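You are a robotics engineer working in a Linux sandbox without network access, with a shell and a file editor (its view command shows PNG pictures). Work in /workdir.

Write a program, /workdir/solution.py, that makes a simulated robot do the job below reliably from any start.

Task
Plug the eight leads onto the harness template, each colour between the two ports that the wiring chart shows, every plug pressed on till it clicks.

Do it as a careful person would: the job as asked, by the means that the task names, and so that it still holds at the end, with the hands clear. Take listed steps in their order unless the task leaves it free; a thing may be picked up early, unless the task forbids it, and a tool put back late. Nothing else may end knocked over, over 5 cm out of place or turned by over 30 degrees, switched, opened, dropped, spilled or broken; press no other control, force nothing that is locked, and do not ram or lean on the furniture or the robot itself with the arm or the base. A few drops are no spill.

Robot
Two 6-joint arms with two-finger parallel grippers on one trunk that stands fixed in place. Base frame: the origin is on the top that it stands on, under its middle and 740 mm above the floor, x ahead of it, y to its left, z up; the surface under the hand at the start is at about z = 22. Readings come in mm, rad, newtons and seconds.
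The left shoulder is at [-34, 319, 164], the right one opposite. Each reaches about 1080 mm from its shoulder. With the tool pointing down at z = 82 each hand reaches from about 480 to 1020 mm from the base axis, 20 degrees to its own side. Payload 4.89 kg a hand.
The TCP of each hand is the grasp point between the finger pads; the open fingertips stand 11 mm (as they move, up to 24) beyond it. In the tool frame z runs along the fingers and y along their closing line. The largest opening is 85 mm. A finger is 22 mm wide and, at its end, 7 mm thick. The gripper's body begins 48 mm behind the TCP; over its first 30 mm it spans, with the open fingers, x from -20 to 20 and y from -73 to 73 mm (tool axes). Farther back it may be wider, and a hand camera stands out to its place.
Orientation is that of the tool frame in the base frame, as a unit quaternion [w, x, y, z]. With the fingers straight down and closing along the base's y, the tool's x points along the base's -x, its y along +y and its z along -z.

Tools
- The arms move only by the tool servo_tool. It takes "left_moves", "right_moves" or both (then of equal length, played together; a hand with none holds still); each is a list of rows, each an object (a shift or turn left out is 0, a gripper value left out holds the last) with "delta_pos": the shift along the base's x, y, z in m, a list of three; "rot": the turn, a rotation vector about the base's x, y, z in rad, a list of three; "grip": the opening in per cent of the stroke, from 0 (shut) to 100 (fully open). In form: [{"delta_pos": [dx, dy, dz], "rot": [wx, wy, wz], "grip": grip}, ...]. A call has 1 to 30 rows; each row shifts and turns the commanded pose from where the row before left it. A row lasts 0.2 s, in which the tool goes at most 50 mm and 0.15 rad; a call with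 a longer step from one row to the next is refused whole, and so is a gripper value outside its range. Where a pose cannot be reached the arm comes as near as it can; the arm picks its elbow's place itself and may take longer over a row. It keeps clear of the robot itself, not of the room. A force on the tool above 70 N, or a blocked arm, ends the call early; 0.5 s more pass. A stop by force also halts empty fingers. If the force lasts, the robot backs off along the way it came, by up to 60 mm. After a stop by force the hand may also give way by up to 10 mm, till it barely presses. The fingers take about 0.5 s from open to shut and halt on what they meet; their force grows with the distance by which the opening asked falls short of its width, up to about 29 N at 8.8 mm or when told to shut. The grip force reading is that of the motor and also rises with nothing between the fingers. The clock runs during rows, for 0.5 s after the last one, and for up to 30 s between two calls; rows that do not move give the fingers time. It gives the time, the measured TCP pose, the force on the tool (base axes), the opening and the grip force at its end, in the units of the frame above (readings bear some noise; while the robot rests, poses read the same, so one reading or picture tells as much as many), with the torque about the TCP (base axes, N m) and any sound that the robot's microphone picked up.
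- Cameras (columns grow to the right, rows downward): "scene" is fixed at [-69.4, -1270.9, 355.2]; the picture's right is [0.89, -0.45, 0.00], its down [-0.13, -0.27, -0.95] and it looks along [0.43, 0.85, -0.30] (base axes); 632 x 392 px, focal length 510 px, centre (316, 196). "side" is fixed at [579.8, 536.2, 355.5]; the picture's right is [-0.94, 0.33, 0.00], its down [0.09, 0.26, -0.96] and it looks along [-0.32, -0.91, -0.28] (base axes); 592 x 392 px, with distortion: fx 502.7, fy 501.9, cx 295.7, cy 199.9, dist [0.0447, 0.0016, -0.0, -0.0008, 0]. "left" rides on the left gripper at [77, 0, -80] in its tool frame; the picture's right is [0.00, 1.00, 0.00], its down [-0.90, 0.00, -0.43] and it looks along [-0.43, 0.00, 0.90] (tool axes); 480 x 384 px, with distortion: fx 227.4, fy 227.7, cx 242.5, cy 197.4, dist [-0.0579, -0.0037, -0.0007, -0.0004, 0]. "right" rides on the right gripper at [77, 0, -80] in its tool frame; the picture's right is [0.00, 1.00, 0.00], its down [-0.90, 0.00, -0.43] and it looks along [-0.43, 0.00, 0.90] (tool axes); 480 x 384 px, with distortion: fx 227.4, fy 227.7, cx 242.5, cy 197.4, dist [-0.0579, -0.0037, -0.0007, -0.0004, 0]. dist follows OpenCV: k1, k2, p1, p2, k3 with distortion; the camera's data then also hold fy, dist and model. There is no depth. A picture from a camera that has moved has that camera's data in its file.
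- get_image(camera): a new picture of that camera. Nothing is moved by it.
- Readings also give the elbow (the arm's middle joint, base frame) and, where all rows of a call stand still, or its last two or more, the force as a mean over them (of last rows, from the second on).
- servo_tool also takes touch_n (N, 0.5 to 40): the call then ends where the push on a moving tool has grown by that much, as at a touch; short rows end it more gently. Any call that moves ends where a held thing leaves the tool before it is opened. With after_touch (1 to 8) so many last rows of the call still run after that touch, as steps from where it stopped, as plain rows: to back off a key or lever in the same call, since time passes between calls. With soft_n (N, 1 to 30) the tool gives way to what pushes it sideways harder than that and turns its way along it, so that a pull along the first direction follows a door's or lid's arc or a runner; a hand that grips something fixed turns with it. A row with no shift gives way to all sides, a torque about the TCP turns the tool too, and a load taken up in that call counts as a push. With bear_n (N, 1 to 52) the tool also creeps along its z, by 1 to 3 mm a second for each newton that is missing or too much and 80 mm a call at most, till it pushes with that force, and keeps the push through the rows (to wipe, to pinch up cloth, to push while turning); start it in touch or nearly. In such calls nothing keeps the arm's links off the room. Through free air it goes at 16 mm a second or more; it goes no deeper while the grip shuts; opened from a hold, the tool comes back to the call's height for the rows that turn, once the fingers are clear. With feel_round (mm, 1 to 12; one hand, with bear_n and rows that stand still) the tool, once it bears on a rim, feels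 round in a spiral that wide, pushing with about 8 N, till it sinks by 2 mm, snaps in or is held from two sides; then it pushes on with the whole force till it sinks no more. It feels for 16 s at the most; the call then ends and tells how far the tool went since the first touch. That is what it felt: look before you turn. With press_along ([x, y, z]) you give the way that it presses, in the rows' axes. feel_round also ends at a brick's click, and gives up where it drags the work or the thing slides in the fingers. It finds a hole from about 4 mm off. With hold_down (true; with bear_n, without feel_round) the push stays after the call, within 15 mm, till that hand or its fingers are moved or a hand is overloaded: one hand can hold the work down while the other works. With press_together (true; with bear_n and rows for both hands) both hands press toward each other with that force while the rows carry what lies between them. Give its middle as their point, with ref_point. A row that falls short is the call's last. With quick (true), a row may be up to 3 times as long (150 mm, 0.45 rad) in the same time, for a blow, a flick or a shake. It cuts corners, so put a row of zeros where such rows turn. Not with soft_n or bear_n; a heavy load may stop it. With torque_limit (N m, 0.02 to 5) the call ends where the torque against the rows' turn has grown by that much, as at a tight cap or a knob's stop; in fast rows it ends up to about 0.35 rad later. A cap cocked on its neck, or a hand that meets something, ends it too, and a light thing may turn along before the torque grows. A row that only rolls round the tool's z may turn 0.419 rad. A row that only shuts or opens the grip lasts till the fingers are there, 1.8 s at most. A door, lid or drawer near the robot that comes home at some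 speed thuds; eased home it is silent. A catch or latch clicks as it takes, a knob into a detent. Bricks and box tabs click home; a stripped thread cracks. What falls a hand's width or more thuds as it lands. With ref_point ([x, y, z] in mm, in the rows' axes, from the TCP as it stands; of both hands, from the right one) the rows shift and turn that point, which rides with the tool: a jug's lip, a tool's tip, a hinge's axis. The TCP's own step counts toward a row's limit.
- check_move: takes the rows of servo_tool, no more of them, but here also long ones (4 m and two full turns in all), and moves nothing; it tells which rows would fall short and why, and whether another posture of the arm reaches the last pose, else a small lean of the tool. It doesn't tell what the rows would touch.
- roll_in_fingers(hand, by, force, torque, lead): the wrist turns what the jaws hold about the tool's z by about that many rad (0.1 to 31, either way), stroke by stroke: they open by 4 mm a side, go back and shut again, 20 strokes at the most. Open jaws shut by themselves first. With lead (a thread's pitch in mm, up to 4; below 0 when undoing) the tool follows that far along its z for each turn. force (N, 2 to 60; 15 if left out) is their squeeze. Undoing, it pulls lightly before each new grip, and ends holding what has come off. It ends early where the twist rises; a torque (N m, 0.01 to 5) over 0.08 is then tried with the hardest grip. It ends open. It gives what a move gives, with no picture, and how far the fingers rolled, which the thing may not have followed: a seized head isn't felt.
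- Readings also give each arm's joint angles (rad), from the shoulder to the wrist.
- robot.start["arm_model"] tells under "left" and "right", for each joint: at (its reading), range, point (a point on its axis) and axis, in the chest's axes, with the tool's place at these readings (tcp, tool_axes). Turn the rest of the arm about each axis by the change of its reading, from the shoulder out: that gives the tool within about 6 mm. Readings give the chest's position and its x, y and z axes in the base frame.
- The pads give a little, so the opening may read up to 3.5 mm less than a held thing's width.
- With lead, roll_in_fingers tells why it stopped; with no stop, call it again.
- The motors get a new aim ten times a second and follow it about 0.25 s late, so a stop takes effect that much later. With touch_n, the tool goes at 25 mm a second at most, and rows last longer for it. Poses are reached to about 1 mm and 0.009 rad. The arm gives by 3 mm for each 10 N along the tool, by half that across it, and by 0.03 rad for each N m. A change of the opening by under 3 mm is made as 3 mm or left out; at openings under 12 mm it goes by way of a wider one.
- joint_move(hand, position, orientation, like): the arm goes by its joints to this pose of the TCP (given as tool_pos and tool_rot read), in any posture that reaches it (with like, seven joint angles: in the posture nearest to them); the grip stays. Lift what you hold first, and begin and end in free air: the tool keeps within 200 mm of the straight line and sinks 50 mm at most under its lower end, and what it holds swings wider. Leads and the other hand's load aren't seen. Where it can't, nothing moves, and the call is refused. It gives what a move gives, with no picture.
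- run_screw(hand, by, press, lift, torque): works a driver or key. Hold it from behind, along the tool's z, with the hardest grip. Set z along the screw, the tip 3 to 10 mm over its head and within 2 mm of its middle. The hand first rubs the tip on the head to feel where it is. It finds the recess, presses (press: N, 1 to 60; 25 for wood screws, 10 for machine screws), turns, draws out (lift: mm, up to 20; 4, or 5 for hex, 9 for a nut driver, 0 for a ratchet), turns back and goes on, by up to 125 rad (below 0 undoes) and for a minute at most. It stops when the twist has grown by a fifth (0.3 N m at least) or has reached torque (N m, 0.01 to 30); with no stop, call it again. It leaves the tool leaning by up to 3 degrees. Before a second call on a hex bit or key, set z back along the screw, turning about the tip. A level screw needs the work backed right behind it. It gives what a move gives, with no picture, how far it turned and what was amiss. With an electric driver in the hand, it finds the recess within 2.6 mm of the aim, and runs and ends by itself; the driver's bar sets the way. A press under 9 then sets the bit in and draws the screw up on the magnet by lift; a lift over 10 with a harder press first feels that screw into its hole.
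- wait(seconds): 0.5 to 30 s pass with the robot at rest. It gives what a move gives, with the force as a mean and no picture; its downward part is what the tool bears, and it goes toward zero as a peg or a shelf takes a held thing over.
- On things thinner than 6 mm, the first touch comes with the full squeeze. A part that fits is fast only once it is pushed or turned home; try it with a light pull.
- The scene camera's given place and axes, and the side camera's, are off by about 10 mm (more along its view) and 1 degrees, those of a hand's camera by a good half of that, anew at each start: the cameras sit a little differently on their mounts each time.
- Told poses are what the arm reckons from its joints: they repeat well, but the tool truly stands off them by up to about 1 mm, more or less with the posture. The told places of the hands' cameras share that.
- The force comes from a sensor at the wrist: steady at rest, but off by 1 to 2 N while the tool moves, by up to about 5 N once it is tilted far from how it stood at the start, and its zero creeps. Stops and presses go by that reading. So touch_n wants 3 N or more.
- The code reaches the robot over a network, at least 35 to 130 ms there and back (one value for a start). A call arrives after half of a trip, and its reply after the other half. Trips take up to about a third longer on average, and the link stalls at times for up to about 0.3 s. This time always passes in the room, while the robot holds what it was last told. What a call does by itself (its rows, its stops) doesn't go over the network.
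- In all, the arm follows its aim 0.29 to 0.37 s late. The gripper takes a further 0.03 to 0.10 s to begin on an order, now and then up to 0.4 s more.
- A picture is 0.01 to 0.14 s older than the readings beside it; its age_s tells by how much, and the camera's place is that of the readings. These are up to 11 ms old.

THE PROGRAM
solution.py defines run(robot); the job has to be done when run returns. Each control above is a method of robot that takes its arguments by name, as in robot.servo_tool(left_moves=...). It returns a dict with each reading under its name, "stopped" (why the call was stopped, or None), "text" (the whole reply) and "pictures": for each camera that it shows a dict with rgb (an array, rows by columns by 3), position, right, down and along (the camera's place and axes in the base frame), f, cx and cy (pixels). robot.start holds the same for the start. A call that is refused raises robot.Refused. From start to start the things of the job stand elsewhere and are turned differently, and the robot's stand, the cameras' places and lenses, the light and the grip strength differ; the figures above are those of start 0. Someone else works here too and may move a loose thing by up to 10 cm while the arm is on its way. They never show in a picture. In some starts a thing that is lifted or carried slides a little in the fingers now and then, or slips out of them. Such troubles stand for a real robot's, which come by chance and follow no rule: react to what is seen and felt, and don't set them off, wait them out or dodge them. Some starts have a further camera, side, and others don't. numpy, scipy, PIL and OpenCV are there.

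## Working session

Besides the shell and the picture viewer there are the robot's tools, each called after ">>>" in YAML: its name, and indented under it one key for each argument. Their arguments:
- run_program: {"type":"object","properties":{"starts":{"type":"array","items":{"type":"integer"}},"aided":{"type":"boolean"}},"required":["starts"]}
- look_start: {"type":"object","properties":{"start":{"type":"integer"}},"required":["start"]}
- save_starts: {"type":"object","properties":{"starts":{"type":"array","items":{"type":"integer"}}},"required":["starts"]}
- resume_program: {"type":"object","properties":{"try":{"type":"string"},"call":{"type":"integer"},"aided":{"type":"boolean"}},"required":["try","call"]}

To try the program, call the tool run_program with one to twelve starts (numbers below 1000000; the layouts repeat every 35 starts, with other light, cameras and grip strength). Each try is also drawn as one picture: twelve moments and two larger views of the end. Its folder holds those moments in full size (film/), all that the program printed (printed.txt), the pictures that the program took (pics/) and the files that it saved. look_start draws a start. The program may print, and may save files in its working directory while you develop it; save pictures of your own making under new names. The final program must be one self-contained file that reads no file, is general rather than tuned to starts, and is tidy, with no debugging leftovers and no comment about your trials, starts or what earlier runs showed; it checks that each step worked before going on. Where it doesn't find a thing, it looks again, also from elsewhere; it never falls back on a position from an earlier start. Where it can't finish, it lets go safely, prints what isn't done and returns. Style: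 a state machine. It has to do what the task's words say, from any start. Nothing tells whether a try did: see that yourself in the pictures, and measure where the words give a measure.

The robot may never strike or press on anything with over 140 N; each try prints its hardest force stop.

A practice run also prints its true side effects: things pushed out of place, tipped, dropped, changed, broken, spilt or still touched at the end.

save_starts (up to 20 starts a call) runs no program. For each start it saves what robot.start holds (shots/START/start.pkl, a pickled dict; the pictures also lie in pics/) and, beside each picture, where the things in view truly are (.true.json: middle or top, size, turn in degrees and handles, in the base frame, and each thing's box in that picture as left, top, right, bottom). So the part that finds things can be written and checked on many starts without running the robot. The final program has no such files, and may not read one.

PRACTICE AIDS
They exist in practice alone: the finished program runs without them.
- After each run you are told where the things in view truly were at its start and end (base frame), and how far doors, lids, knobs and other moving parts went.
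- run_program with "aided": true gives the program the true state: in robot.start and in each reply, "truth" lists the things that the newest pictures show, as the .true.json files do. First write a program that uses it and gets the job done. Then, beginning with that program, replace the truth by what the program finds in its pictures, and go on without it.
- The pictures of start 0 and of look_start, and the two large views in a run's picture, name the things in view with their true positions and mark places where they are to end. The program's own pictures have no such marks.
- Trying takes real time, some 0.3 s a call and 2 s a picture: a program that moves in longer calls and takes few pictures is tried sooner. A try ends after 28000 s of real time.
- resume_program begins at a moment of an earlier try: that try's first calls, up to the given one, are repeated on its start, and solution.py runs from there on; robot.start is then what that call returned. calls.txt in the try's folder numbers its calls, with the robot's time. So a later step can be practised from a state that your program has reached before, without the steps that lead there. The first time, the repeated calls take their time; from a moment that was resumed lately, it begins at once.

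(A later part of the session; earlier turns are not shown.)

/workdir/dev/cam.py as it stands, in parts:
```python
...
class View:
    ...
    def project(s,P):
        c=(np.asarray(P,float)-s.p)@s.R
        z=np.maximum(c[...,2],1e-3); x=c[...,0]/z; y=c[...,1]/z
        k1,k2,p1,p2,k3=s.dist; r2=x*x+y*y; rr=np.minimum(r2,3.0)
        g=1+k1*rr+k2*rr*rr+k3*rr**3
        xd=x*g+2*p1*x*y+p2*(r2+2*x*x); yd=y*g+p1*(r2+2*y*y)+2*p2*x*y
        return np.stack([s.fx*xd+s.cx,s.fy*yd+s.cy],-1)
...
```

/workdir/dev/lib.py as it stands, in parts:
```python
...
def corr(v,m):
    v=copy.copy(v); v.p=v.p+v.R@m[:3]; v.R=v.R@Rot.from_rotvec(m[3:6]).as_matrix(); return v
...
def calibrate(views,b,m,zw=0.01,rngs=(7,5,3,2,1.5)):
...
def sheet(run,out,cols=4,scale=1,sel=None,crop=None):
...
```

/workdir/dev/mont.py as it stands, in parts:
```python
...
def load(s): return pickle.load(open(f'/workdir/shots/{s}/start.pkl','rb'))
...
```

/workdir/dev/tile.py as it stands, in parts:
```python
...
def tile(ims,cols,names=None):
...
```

```bash
cd /workdir; ls; ls dev runs; cat dev/cam.py; cat dev/lib.py
```

```text
dev
pics
runs
shots
solution.py
start0
dev:
__pycache__
a.png
b.png
ba0.py
cam.py
lib.py
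m1.png
m2.png
mont.py
q0.pkl
t1.py
tile.py

runs:
002_start1
003_start0
004_start0
005_start0
006_start0
007_start0
008_start0
009_start0
010_start0
010_start1
010_start11
010_start12
010_start14
010_start16
010_start17
010_start19
010_start2
010_start4
010_start5
010_start7
import numpy as np, cv2, json
from scipy.spatial.transform import Rotation as Rot
class View:
    def __init__(s,d,rgb=None):
        s.rgb=d['rgb'] if rgb is None else rgb
        s.p=np.array(d['position'],float)
        M=np.array([d['right'],d['down'],d['along']],float).T
        u,_,vt=np.linalg.svd(M); s.R=u@vt
        s.fx=d['f']; s.fy=d.get('fy',d['f']); s.cx=d['cx']; s.cy=d['cy']
        s.dist=np.array(d.get('dist',np.zeros(5)),float)
    def project(s,P):
        c=(np.asarray(P,float)-s.p)@s.R
        z=np.maximum(c[...,2],1e-3); x=c[...,0]/z; y=c[...,1]/z
        k1,k2,p1,p2,k3=s.dist; r2=x*x+y*y; rr=np.minimum(r2,3.0)
        g=1+k1*rr+k2*rr*rr+k3*rr**3
        xd=x*g+2*p1*x*y+p2*(r2+2*x*x); yd=y*g+p1*(r2+2*y*y)+2*p2*x*y
        return np.stack([s.fx*xd+s.cx,s.fy*yd+s.cy],-1)
    def ray(s,uv):
        uv=np.asarray(uv,float)
        xd=(uv[...,0]-s.cx)/s.fx; yd=(uv[...,1]-s.cy)/s.fy
        x,y=xd.copy(),yd.copy(); k1,k2,p1,p2,k3=s.dist
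        for _ in range(12):
            r2=x*x+y*y; g=1+k1*r2+k2*r2*r2+k3*r2**3
            x,y=(xd-2*p1*x*y-p2*(r2+2*x*x))/g,(yd-p1*(r2+2*y*y)-2*p2*x*y)/g
        d=np.stack([x,y,np.ones_like(x)],-1)@s.R.T
        return d/np.linalg.norm(d,axis=-1,keepdims=True)
    def at_z(s,uv,z):
        d=s.ray(uv); return s.p+d*((z-s.p[2])/d[...,2])[...,None]
    def ortho(s,x0,x1,y0,y1,z,res):
        X,Y=np.meshgrid(np.arange(x0,x1,res),np.arange(y0,y1,res),indexing='ij')
        uv=s.project(np.stack([X,Y,np.full_like(X,z)],-1)).astype(np.float32)
        return cv2.remap(s.rgb,uv[...,0],uv[...,1],cv2.INTER_CUBIC)
def loadpic(base):
    d=json.load(open(base+'.json')); return View(d,cv2.imread(base+'.png')[:,:,::-1].copy())
import numpy as np, cv2, copy, pickle
from scipy.spatial.transform import Rotation as Rot
from scipy.optimize import least_squares
from scipy.ndimage import map_coordinates, gaussian_filter1d
from cam import View
np.set_printoptions(suppress=True,precision=2,linewidth=200)
def R_of(q): return Rot.from_quat([q[1],q[2],q[3],q[0]]).as_matrix()
DOWN=np.diag([-1.,1,-1])
def rz(a): return Rot.from_euler('z',a,degrees=True).as_matrix()
def ori(yaw,pitch=0,roll=0):
    return rz(yaw)@Rot.from_euler('y',pitch,degrees=True).as_matrix()@Rot.from_euler('x',roll,degrees=True).as_matrix()@DOWN
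PORTS={'BATT':(-96,-156),'JACK':(-96,-72),'TONE':(-96,6),'VOUT':(-96,72),'VT':(-96,114),'VIN':(-96,156),
 '9V':(-20,-156),'POUT':(-20,-114),'PIN':(-20,-72),'SOUT':(-20,30),'SB':(-20,72),'SM':(-20,114),'SN':(-20,156),
 'BRIDGE':(58,-122),'MIDDLE':(58,0),'NECK':(58,122)}
PANELS=[(-124,-52,50,178),(-46,26,8,178),(-46,26,-178,-50)]
def edge_model():
    P=[];N=[];K=[]
    for x0,x1,y0,y1 in PANELS:
        for s in np.linspace(0.08,0.92,14):
            P+=[[x0+(x1-x0)*s,y0,0],[x0+(x1-x0)*s,y1,0],[x0,y0+(y1-y0)*s,0],[x1,y0+(y1-y0)*s,0]]
            N+=[[0,-1,0],[0,1,0],[-1,0,0],[1,0,0]];K+=[0]*4
    for px,py in PORTS.values():
        for a in np.linspace(0,2*np.pi,20,endpoint=False):
            P.append([px+9*np.cos(a),py+9*np.sin(a),4]);N.append([np.cos(a),np.sin(a),0]);K.append(1)
    return np.array(P,float),np.array(N,float),np.array(K)
EP,EN,EK=edge_model()
def corr(v,m):
    v=copy.copy(v); v.p=v.p+v.R@m[:3]; v.R=v.R@Rot.from_rotvec(m[3:6]).as_matrix(); return v
def place(b,P): return P@rz(b[3]).T+b[:3]
def edges(v,b,rng):
    P=place(b,EP); N=EN@rz(b[3]).T; K=EK; im=v.rgb.astype(float)
    uv=v.project(P); T=np.cross(N,[0,0,1]); t=v.project(P+0.5*T)-uv; t/=np.linalg.norm(t,axis=1,keepdims=True)+1e-9
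    n=np.c_[t[:,1],-t[:,0]]; o=v.project(P+0.5*N)-uv; n*=np.sign((n*o).sum(1))[:,None]
    sc=np.abs((n*o).sum(1))*2
    s=np.linspace(-1,1,41)[None]*(np.maximum(rng*sc,2)+2)[:,None]
    pts=uv[:,None]+s[...,None]*n[:,None]
    pr=np.where(K[:,None]==0,map_coordinates(im[...,0],[pts[...,1],pts[...,0]],order=1),-map_coordinates(im[...,2],[pts[...,1],pts[...,0]],order=1))
    g=gaussian_filter1d(pr,2,axis=1,order=1)/(s[:,1]-s[:,0])[:,None]
    i=g[:,4:-4].argmax(1)+4; a=np.arange(len(i))
    d=0.5*(g[a,i-1]-g[a,i+1])/np.minimum(g[a,i-1]-2*g[a,i]+g[a,i+1],-1e-6)
    e=s[a,i]+d*(s[:,1]-s[:,0])
    ok=(g[a,i]>8)&(i>4)&(i<36)&(uv[:,0]>8)&(uv[:,0]<472)&(uv[:,1]>8)&(uv[:,1]<232)&(((P-v.p)@v.R)[:,2]>30)
    ok&=(K==0)|(((P-v.p)*N).sum(1)>-10)&(np.abs(((P-v.p)*N).sum(1))<0.45*(v.p[2]-25))
    return ok,(uv+e[:,None]*n)[ok],n[ok]
def calibrate(views,b,m,zw=0.01,rngs=(7,5,3,2,1.5)):
    x=np.r_[b,m]
    for it,rng in enumerate(rngs):
        obs=[edges(corr(v,x[4:]),x[:4],rng) for v in views]
        def res(x):
            P=place(x[:4],EP)
            r=[((corr(v,x[4:]).project(P[ok])-u)*n).sum(1) for v,(ok,u,n) in zip(views,obs)]
            return np.r_[np.concatenate(r),x[4:7]/20,(x[2]-22)*zw]
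        r=least_squares(res,x,loss='soft_l1' if it<2 else 'cauchy',f_scale=0.4,x_scale='jac'); x=r.x
    return x[:4],x[4:],np.median(np.abs(r.fun))
class Bot:
    def __init__(s,robot):
        s.robot=robot; s.r=robot.start; s.cmd={}; s.log=[]
        for h in ('left','right'): s.sync(h)
    def pose(s,h): return np.array(s.r[h+'_tool_pos'],float),R_of(s.r[h+'_tool_rot'])
    def sync(s,h): s.cmd[h]=s.pose(h)
    def rows(s,h,way,speed=200,turn=0.6):
        p0,R0=s.cmd[h]; out=[]
        for p,R in way:
            p=np.array(p,float); R=R0 if R is None else R
            d=p-p0; w=Rot.from_matrix(R@R0.T).as_rotvec()
            n=int(max(np.linalg.norm(d)/(speed*.2),np.linalg.norm(w)/(turn*.2))-1e-6)+1
            out+=[{'delta_pos':list(d/n/1000),'rot':list(w/n)} for i in range(n)]
            p0,R0=p,R
        return out,(p0,R0)
    def servo(s,h,rows,quiet=False,**k):
        r=s.robot.servo_tool(**{h+'_moves':rows},**k); s.r=r
        if r['stopped']: s.sync(h)
        if not quiet: s.say(h)
        return r
    def say(s,h,tag=''):
        r=s.r
        extra=[l for l in r['text'].split('\n') if not l.startswith(('left','right','chest','clock'))]
        print(tag,r['clock'],h,r[h+'_tool_pos'],'cmd',s.cmd[h][0],'F',r[h+'_contact_force'],'M',r[h+'_moment'],'op',r[h+'_opening'],r[h+'_grasp_force'],r['stopped'] or '',extra or '',flush=True)
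    def path(s,h,way,speed=200,turn=0.6,grip=None,hold=0,quiet=False,**k):
        rows,end=s.rows(h,way,speed,turn); s.cmd[h]=end
        if grip is not None: rows[0]['grip']=grip/85*100
        rows+=[{}]*hold
        for i in range(0,len(rows),30):
            r=s.servo(h,rows[i:i+30],quiet,**k)
            if r['stopped']: break
        return r
    def go(s,h,p,R=None,**k): return s.path(h,[(p,R)],**k)
    def rel(s,h,d,**k): return s.go(h,s.cmd[h][0]+d,**k)
    def grip(s,h,mm): return s.servo(h,[{'grip':mm/85*100}])
    def wait(s,t): s.r=s.robot.wait(seconds=t); return s.r
    def pic(s,h,tag=''):
        r=s.robot.get_image(camera=h); d=r['pictures'][h]; s.truth=r.get('truth')
        s.log.append((tag,h,d,{k:v for k,v in s.r.items() if k not in('pictures','text','truth')},s.truth)); return View(d)
    def plugs(s,c):
        return [(t['centre'],t['yaw'],t['tilt']) for t in s.truth or [] if t['name']==c+' plug']
    def save(s): pickle.dump(s.log,open('log.pkl','wb'))
def sheet(run,out,cols=4,scale=1,sel=None,crop=None):
    from tile import tile
    L=pickle.load(open(run+'/log.pkl','rb')); ims=[];names=[]
    for i,(tag,h,d,r,t) in enumerate(L):
        if sel is not None and not sel(i,tag,h): continue
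        im=d['rgb'][:,:,::-1]
        if crop: im=im[crop[0]:crop[1],crop[2]:crop[3]]
        ims.append(cv2.resize(im,None,fx=scale,fy=scale,interpolation=cv2.INTER_CUBIC if scale>=1 else cv2.INTER_AREA)); names.append(f'{i} {tag} {h}')
    cv2.imwrite(out,tile(ims,cols,names))
```

```bash
cd /workdir; cat solution.py; cat dev/tile.py dev/mont.py; ls runs/010_start0 runs/010_start0/pics | head -80
```

```text
import sys; sys.path.insert(0,'/workdir/dev')
from lib import *
import time
def run(robot):
    t0=time.time(); print('start',t0)
    B=Bot(robot); h='right'
    B.go('left',[400,400,380],quiet=True)
    B.rel(h,[0,0,20],quiet=True)
    for p,R in [([400,-385,250],ori(0,10)),([420,-385,160],ori(0,10)),([380,-420,130],ori(70,10)),([380,-350,130],ori(-70,10)),([340,-385,130],ori(0,35))]:
        B.go(h,p,R,hold=1,speed=240,turn=.7,quiet=True); B.pic(h,'cal')
    B.go(h,[400,-385,260],ori(0,-25),hold=1,speed=240,turn=.7); B.pic(h,'chart')
    for p in [(280,-90),(400,-90),(540,-70)]:
        B.go(h,[*p,170],ori(0,15),hold=1,speed=240,turn=.7); B.pic(h,'left')
    B.go(h,[400,-90,220],quiet=True); B.go(h,[400,-700,220],quiet=True)
    for p in [(260,-700),(410,-700),(560,-720)]:
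        B.go(h,[*p,170],ori(0,15),hold=1,speed=240,turn=.7); B.pic(h,'right')
    ts=[t for t in B.truth if 'plug' in t['name']]
    ts=[t for t in ts if t['tilt']>5 and np.hypot(t['centre'][0]-60,t['centre'][1]+420)>300 and t['centre'][0]<520][:3]
    for t in ts:
        c=np.array(t['centre'])
        B.go(h,[400,B.cmd[h][0][1],170],quiet=True); B.go(h,[400,c[1],170],quiet=True)
        for dy in (-35,35):
            B.go(h,[c[0]+20,c[1]+dy,75],ori(0,10),hold=1); B.pic(h,'close')
        B.rel(h,[0,0,80],quiet=True)
    B.save(); print('end',time.time(),time.time()-t0,B.r['clock'])
import cv2,numpy as np,sys
# usage: tile.py out cols scale files...
def tile(ims,cols,names=None):
    h=max(i.shape[0] for i in ims); w=max(i.shape[1] for i in ims)
    out=[]
    for k,i in enumerate(ims):
        o=np.zeros((h,w,3),np.uint8); o[:i.shape[0],:i.shape[1]]=i
        if names: cv2.putText(o,str(names[k]),(4,16),0,0.5,(0,255,255),1)
        out.append(o)
    while len(out)%cols: out.append(np.zeros((h,w,3),np.uint8))
    return np.vstack([np.hstack(out[i:i+cols]) for i in range(0,len(out),cols)])
if __name__=='__main__':
    sc=float(sys.argv[3]); fs=sys.argv[4:]
    ims=[cv2.resize(cv2.imread(f),None,fx=sc,fy=sc,interpolation=cv2.INTER_CUBIC if sc>=1 else cv2.INTER_AREA) for f in fs]
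    cv2.imwrite(sys.argv[1],tile(ims,int(sys.argv[2]),[f.split('/')[-1] for f in fs]))
import pickle,cv2,numpy as np,sys
def load(s): return pickle.load(open(f'/workdir/shots/{s}/start.pkl','rb'))
if __name__=='__main__':
    cam=sys.argv[1]; ss=[int(a) for a in sys.argv[3:]]
    ims=[]
    for s in ss:
        p=load(s)['pictures']
        im=np.zeros((392,632,3),np.uint8)
        if cam in p:
            r=p[cam]['rgb'][:,:,::-1]; im[:min(392,r.shape[0]),:min(632,r.shape[1])]=r[:392,:632]
        cv2.putText(im,str(s),(5,20),0,0.7,(0,255,255),2)
        ims.append(im)
    while len(ims)%3: ims.append(np.zeros_like(ims[0]))
    cv2.imwrite(sys.argv[2],np.vstack([np.hstack(ims[i:i+3]) for i in range(0,len(ims),3)]))
runs/010_start0:
calls.txt
film
film.png
log.pkl
pics
printed.txt
solution.py

runs/010_start0/pics:
000_left.json
000_left.png
000_right.json
000_right.png
000_scene.json
000_scene.png
000_side.json
000_side.png
005_right.json
005_right.png
007_right.json
007_right.png
009_right.json
009_right.png
012_right.json
012_right.png
014_right.json
014_right.png
017_right.json
017_right.png
019_right.json
019_right.png
021_right.json
021_right.png
024_right.json
024_right.png
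029_right.json
029_right.png
031_right.json
031_right.png
034_right.json
034_right.png
038_right.json
038_right.png
041_right.json
041_right.png
046_right.json
046_right.png
049_right.json
049_right.png
```

```bash
cd /workdir/dev; python -c "
from lib import *
sheet('../runs/010_start0','a.png',cols=4)
sheet('../runs/010_start7','b.png',cols=4)
"
```

```text
(no output)
```

View /workdir/dev/a.png

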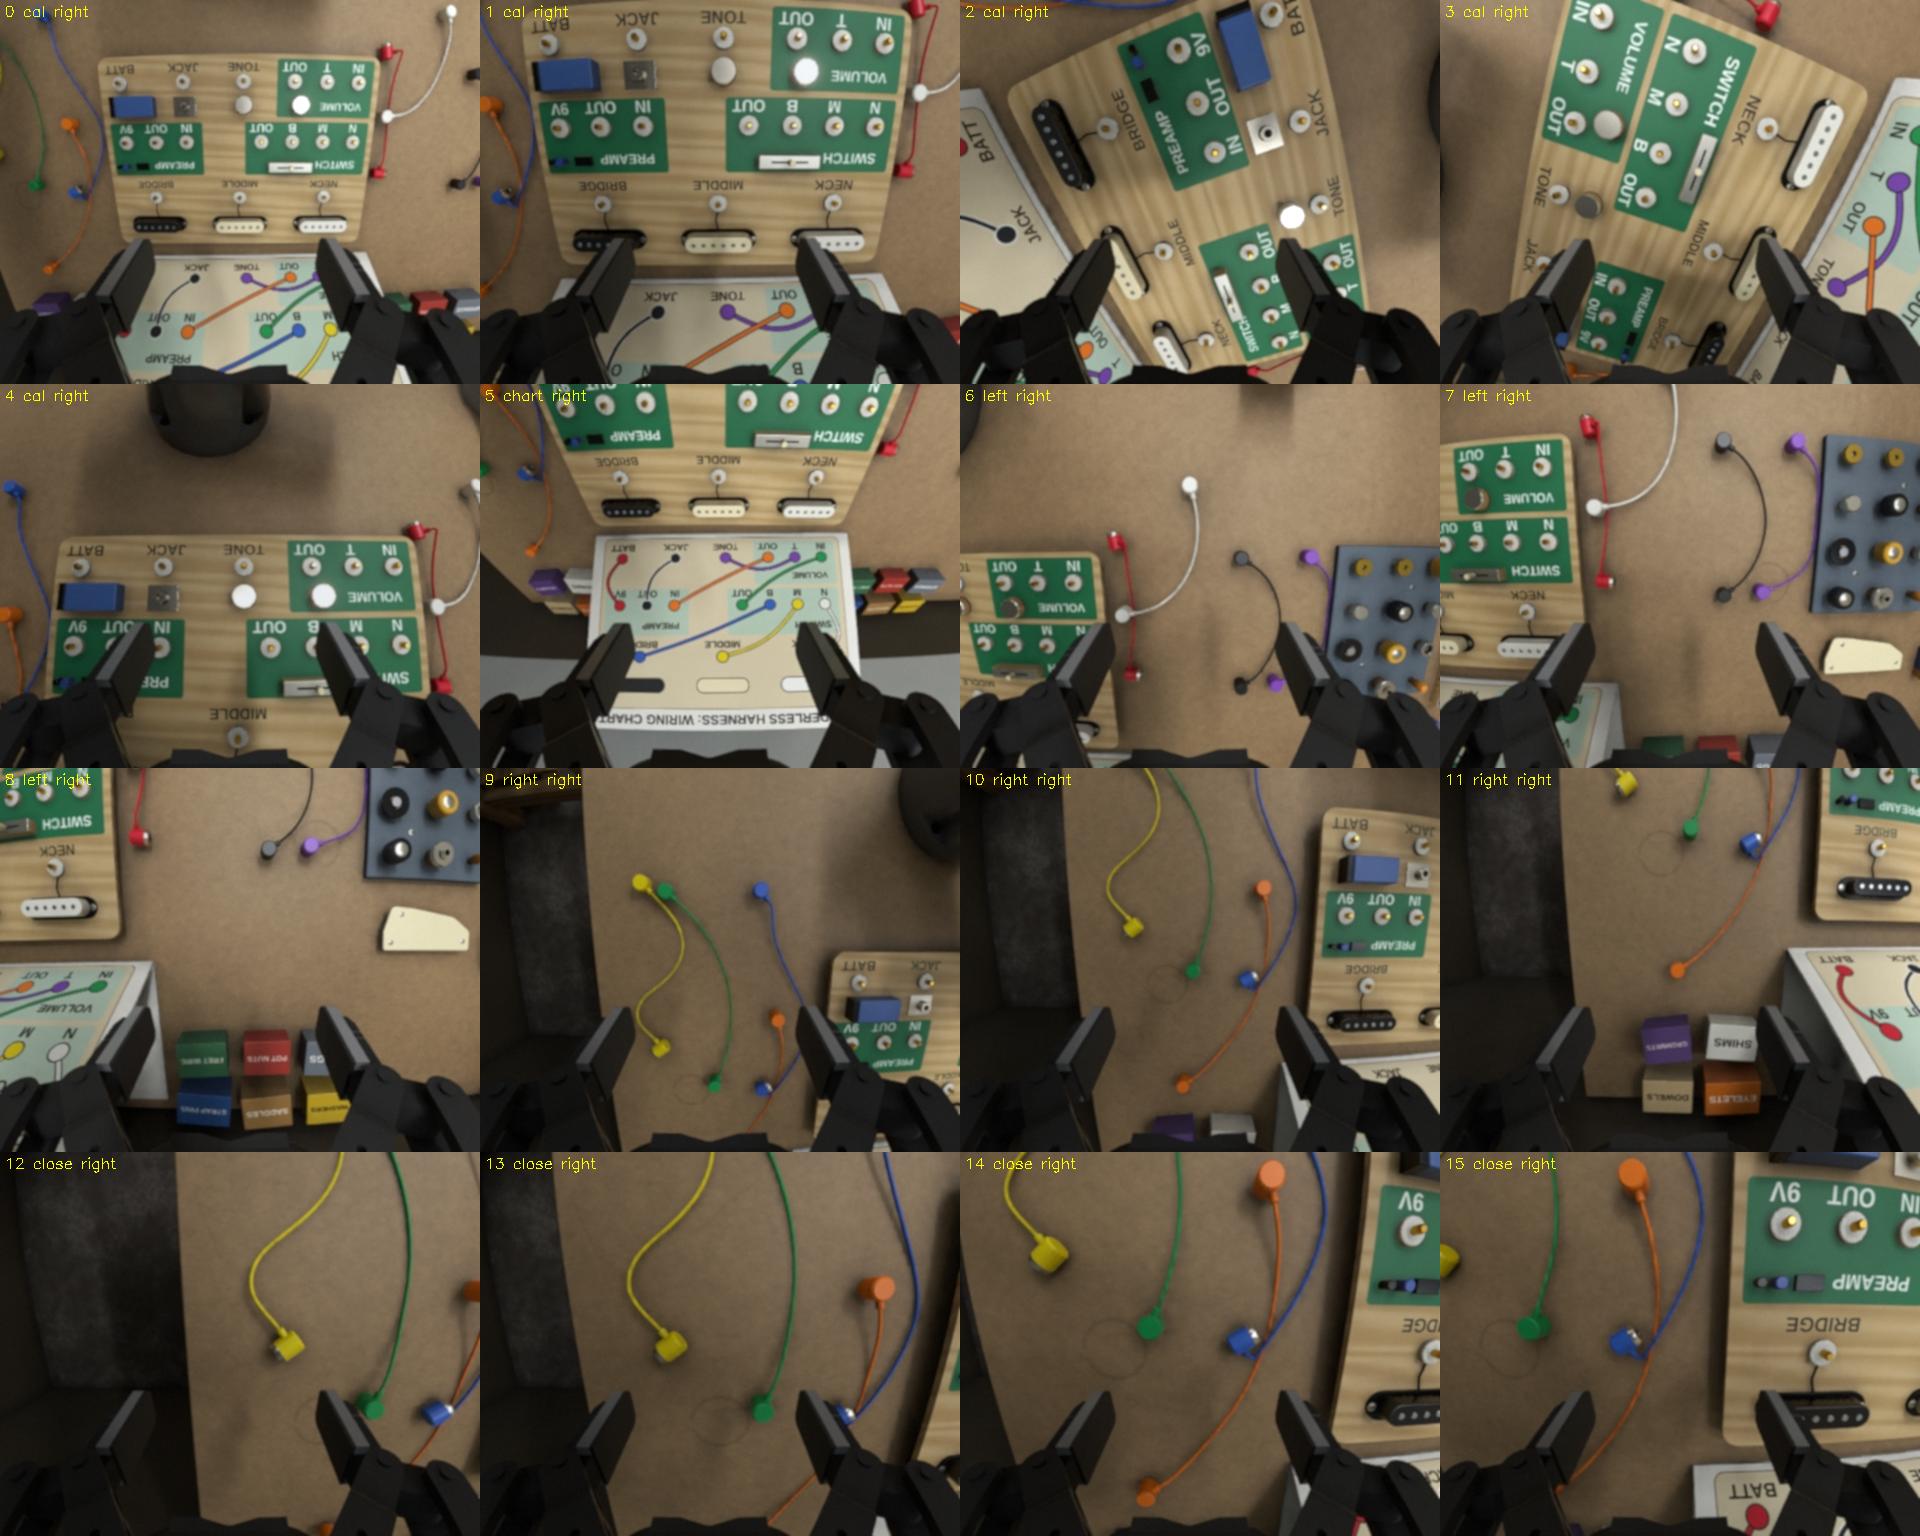

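View /workdir/dev/b.png

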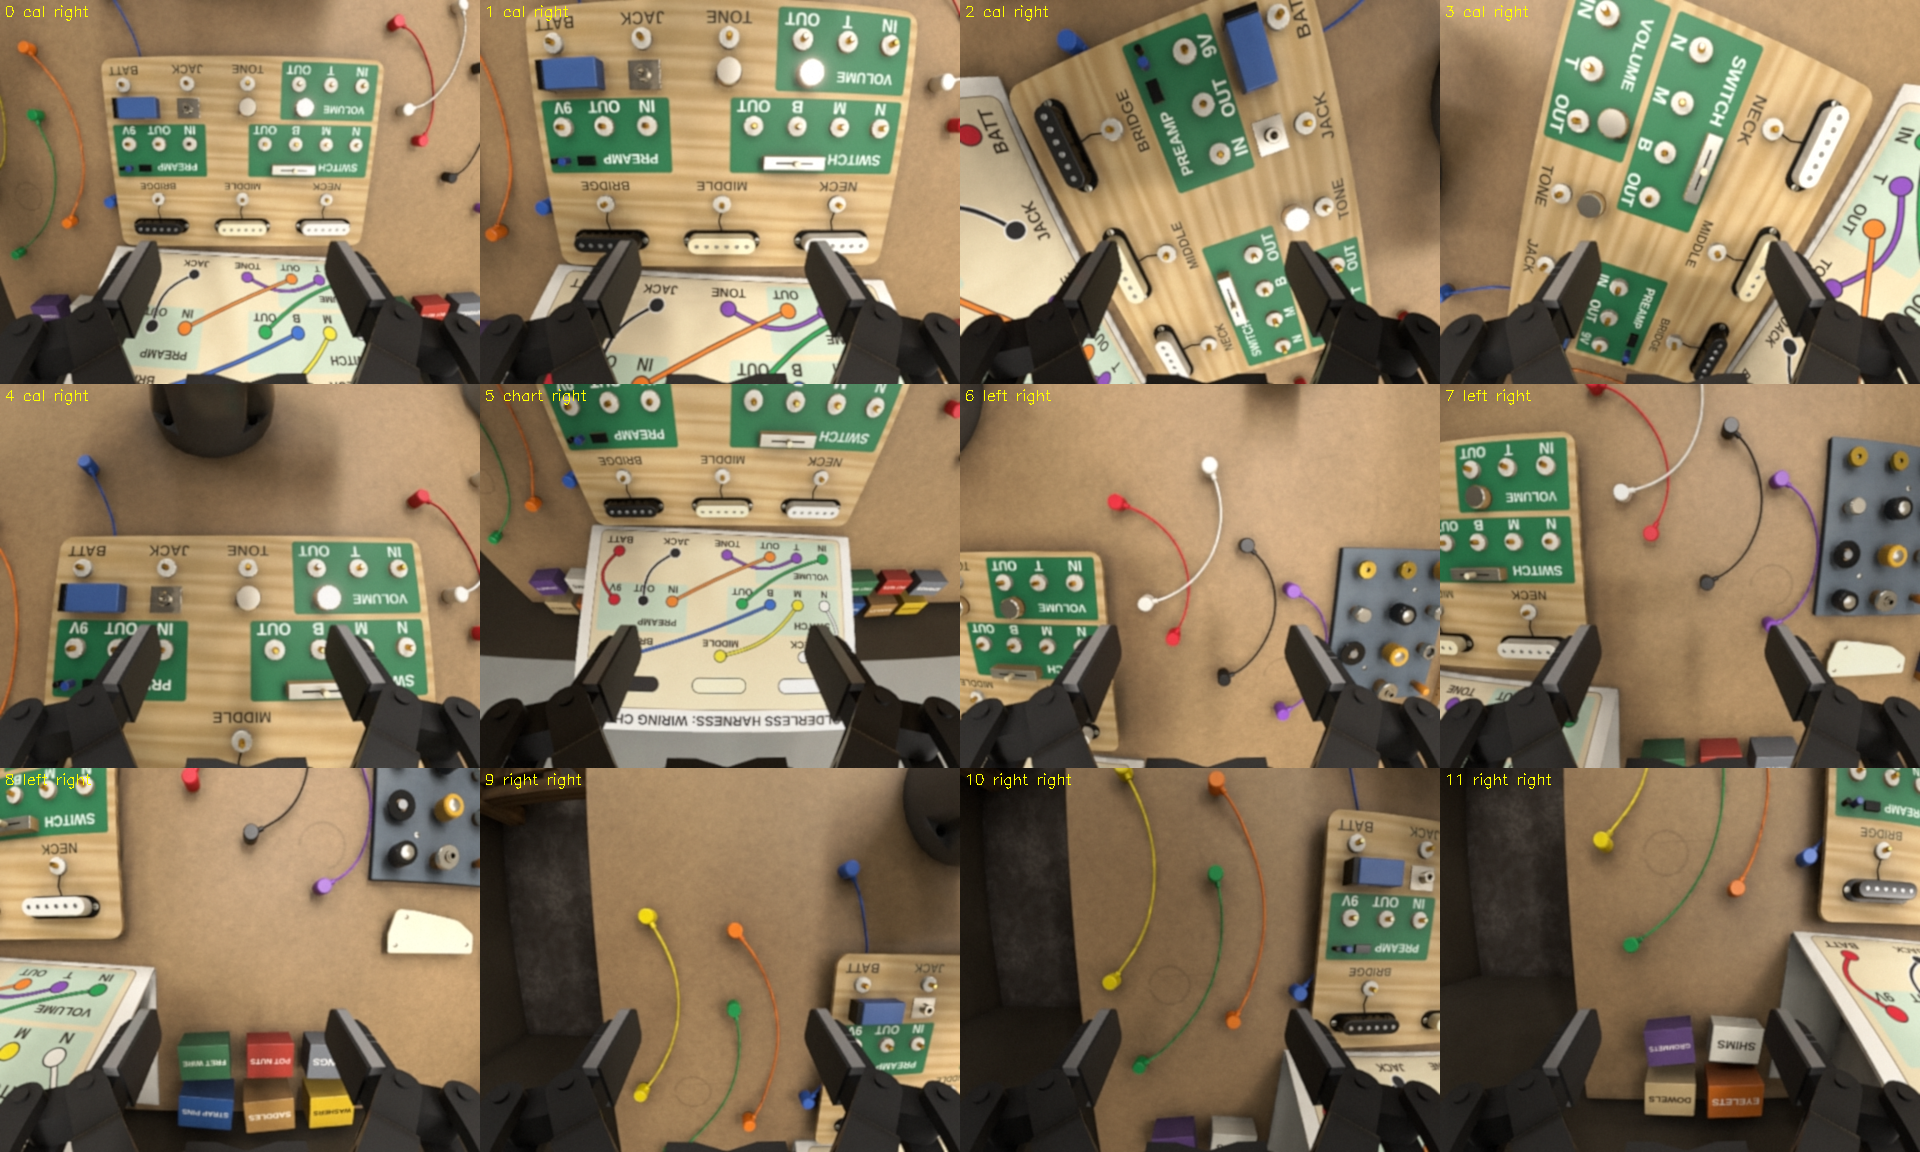

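```bash
cd /workdir/dev; cat > cal_all.py <<'E'
from lib import *
from tile import tile
out={}
ims=[];ch=[]
for s in [0,1,2,4,5,7,11,12,14,16,17,19]:
    L=pickle.load(open(f'../runs/010_start{s}/log.pkl','rb'))
    V=[View(e[2]) for e in L]
    best=None
    # crude: start from nominal
    b,m,r=calibrate(V[:5],np.array([371,-383,22,0.]),np.zeros(6),rngs=(12,9,7,5,3,2,1.5))
    print(s,b,m[:3],m[3:]*1000,round(r,2))
    out[s]=(b,m)
    ch.append(L[5][2]['rgb'][130:350,80:400,::-1])
    # mosaic
    acc=np.zeros((600,1050,3));w=np.zeros((600,1050))
    X,Y=np.meshgrid(np.arange(40,640.),np.arange(-880,170.),indexing='ij')
    for i in [0,4,6,7,8,9,10,11]:
        v=corr(V[i],m); uv=v.project(np.stack([X,Y,np.full_like(X,8)],-1)).astype(np.float32)
        im=cv2.remap(v.rgb,uv[...,0],uv[...,1],cv2.INTER_LINEAR)
        ok=(uv[...,0]>0)&(uv[...,0]<479)&(uv[...,1]>0)&((uv[...,1]<235)|((uv[...,1]<360)&(abs(uv[...,0]-242)<75)))
        ww=ok/(1+((X-v.p[0])**2+(Y-v.p[1])**2)/2000)**4
        sel=ww>w; acc[sel]=im[sel]; w[sel]=ww[sel]
    ims.append(cv2.resize(acc.astype(np.uint8)[::-1,::-1,::-1],None,fx=.62,fy=.62,interpolation=cv2.INTER_AREA))
pickle.dump(out,open('cal010.pkl','wb'))
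cv2.imwrite('a.png',tile(ims,3,list(out)))
cv2.imwrite('b.png',tile([c[::-1,::-1].copy() for c in ch],4,list(out)))
E
python cal_all.py
```

```text
0 [ 370.99 -383.35   22.88   -0.03] [ 3.95  1.24 -2.18] [-8.33  4.68  3.02] 0.2
1 [ 374.41 -390.58   15.38   -0.79] [-4.77  3.4   5.87] [24.63 12.69  2.52] 0.78
2 [ 370.71 -383.08   23.2    -0.02] [9.39 0.72 9.7 ] [ 2.96  5.78 -3.82] 0.13
4 [ 376.03 -386.03   17.3    -1.14] [ 0.02 -1.97  1.68] [ 9.27 11.12 -5.08] 0.93
5 [ 372.21 -385.42   22.1    -0.05] [  5.17  -8.44 -15.56] [-13.73   2.25   0.46] 0.16
7 [ 371.94 -386.58   22.23   -0.1 ] [-1.45  1.22  1.18] [-0.5  11.52 -1.78] 0.16
11 [ 368.94 -384.52   22.15   -0.06] [ 6.23  5.71 -8.02] [-4.02  2.37 -6.34] 0.13
12 [ 371.56 -383.75   22.89   -0.1 ] [2.51 4.2  2.92] [-2.14 10.03  3.94] 0.19
14 [ 375.25 -388.71    4.27   -0.84] [-0.05 -6.38 10.16] [-11.47  -8.15  17.34] 0.56
16 [ 371.48 -384.35   22.03    0.08] [-4.02  2.82 -4.81] [-13.85   3.63   3.93] 0.16
17 [ 373.18 -385.43   49.64    2.09] [-17.06  -7.54 -21.22] [-82.05  50.12 -37.83] 1.03
19 [ 371.62 -384.31   22.06   -0.04] [ 4.74  3.36 -3.48] [-6.96 -0.11 17.64] 0.15
```

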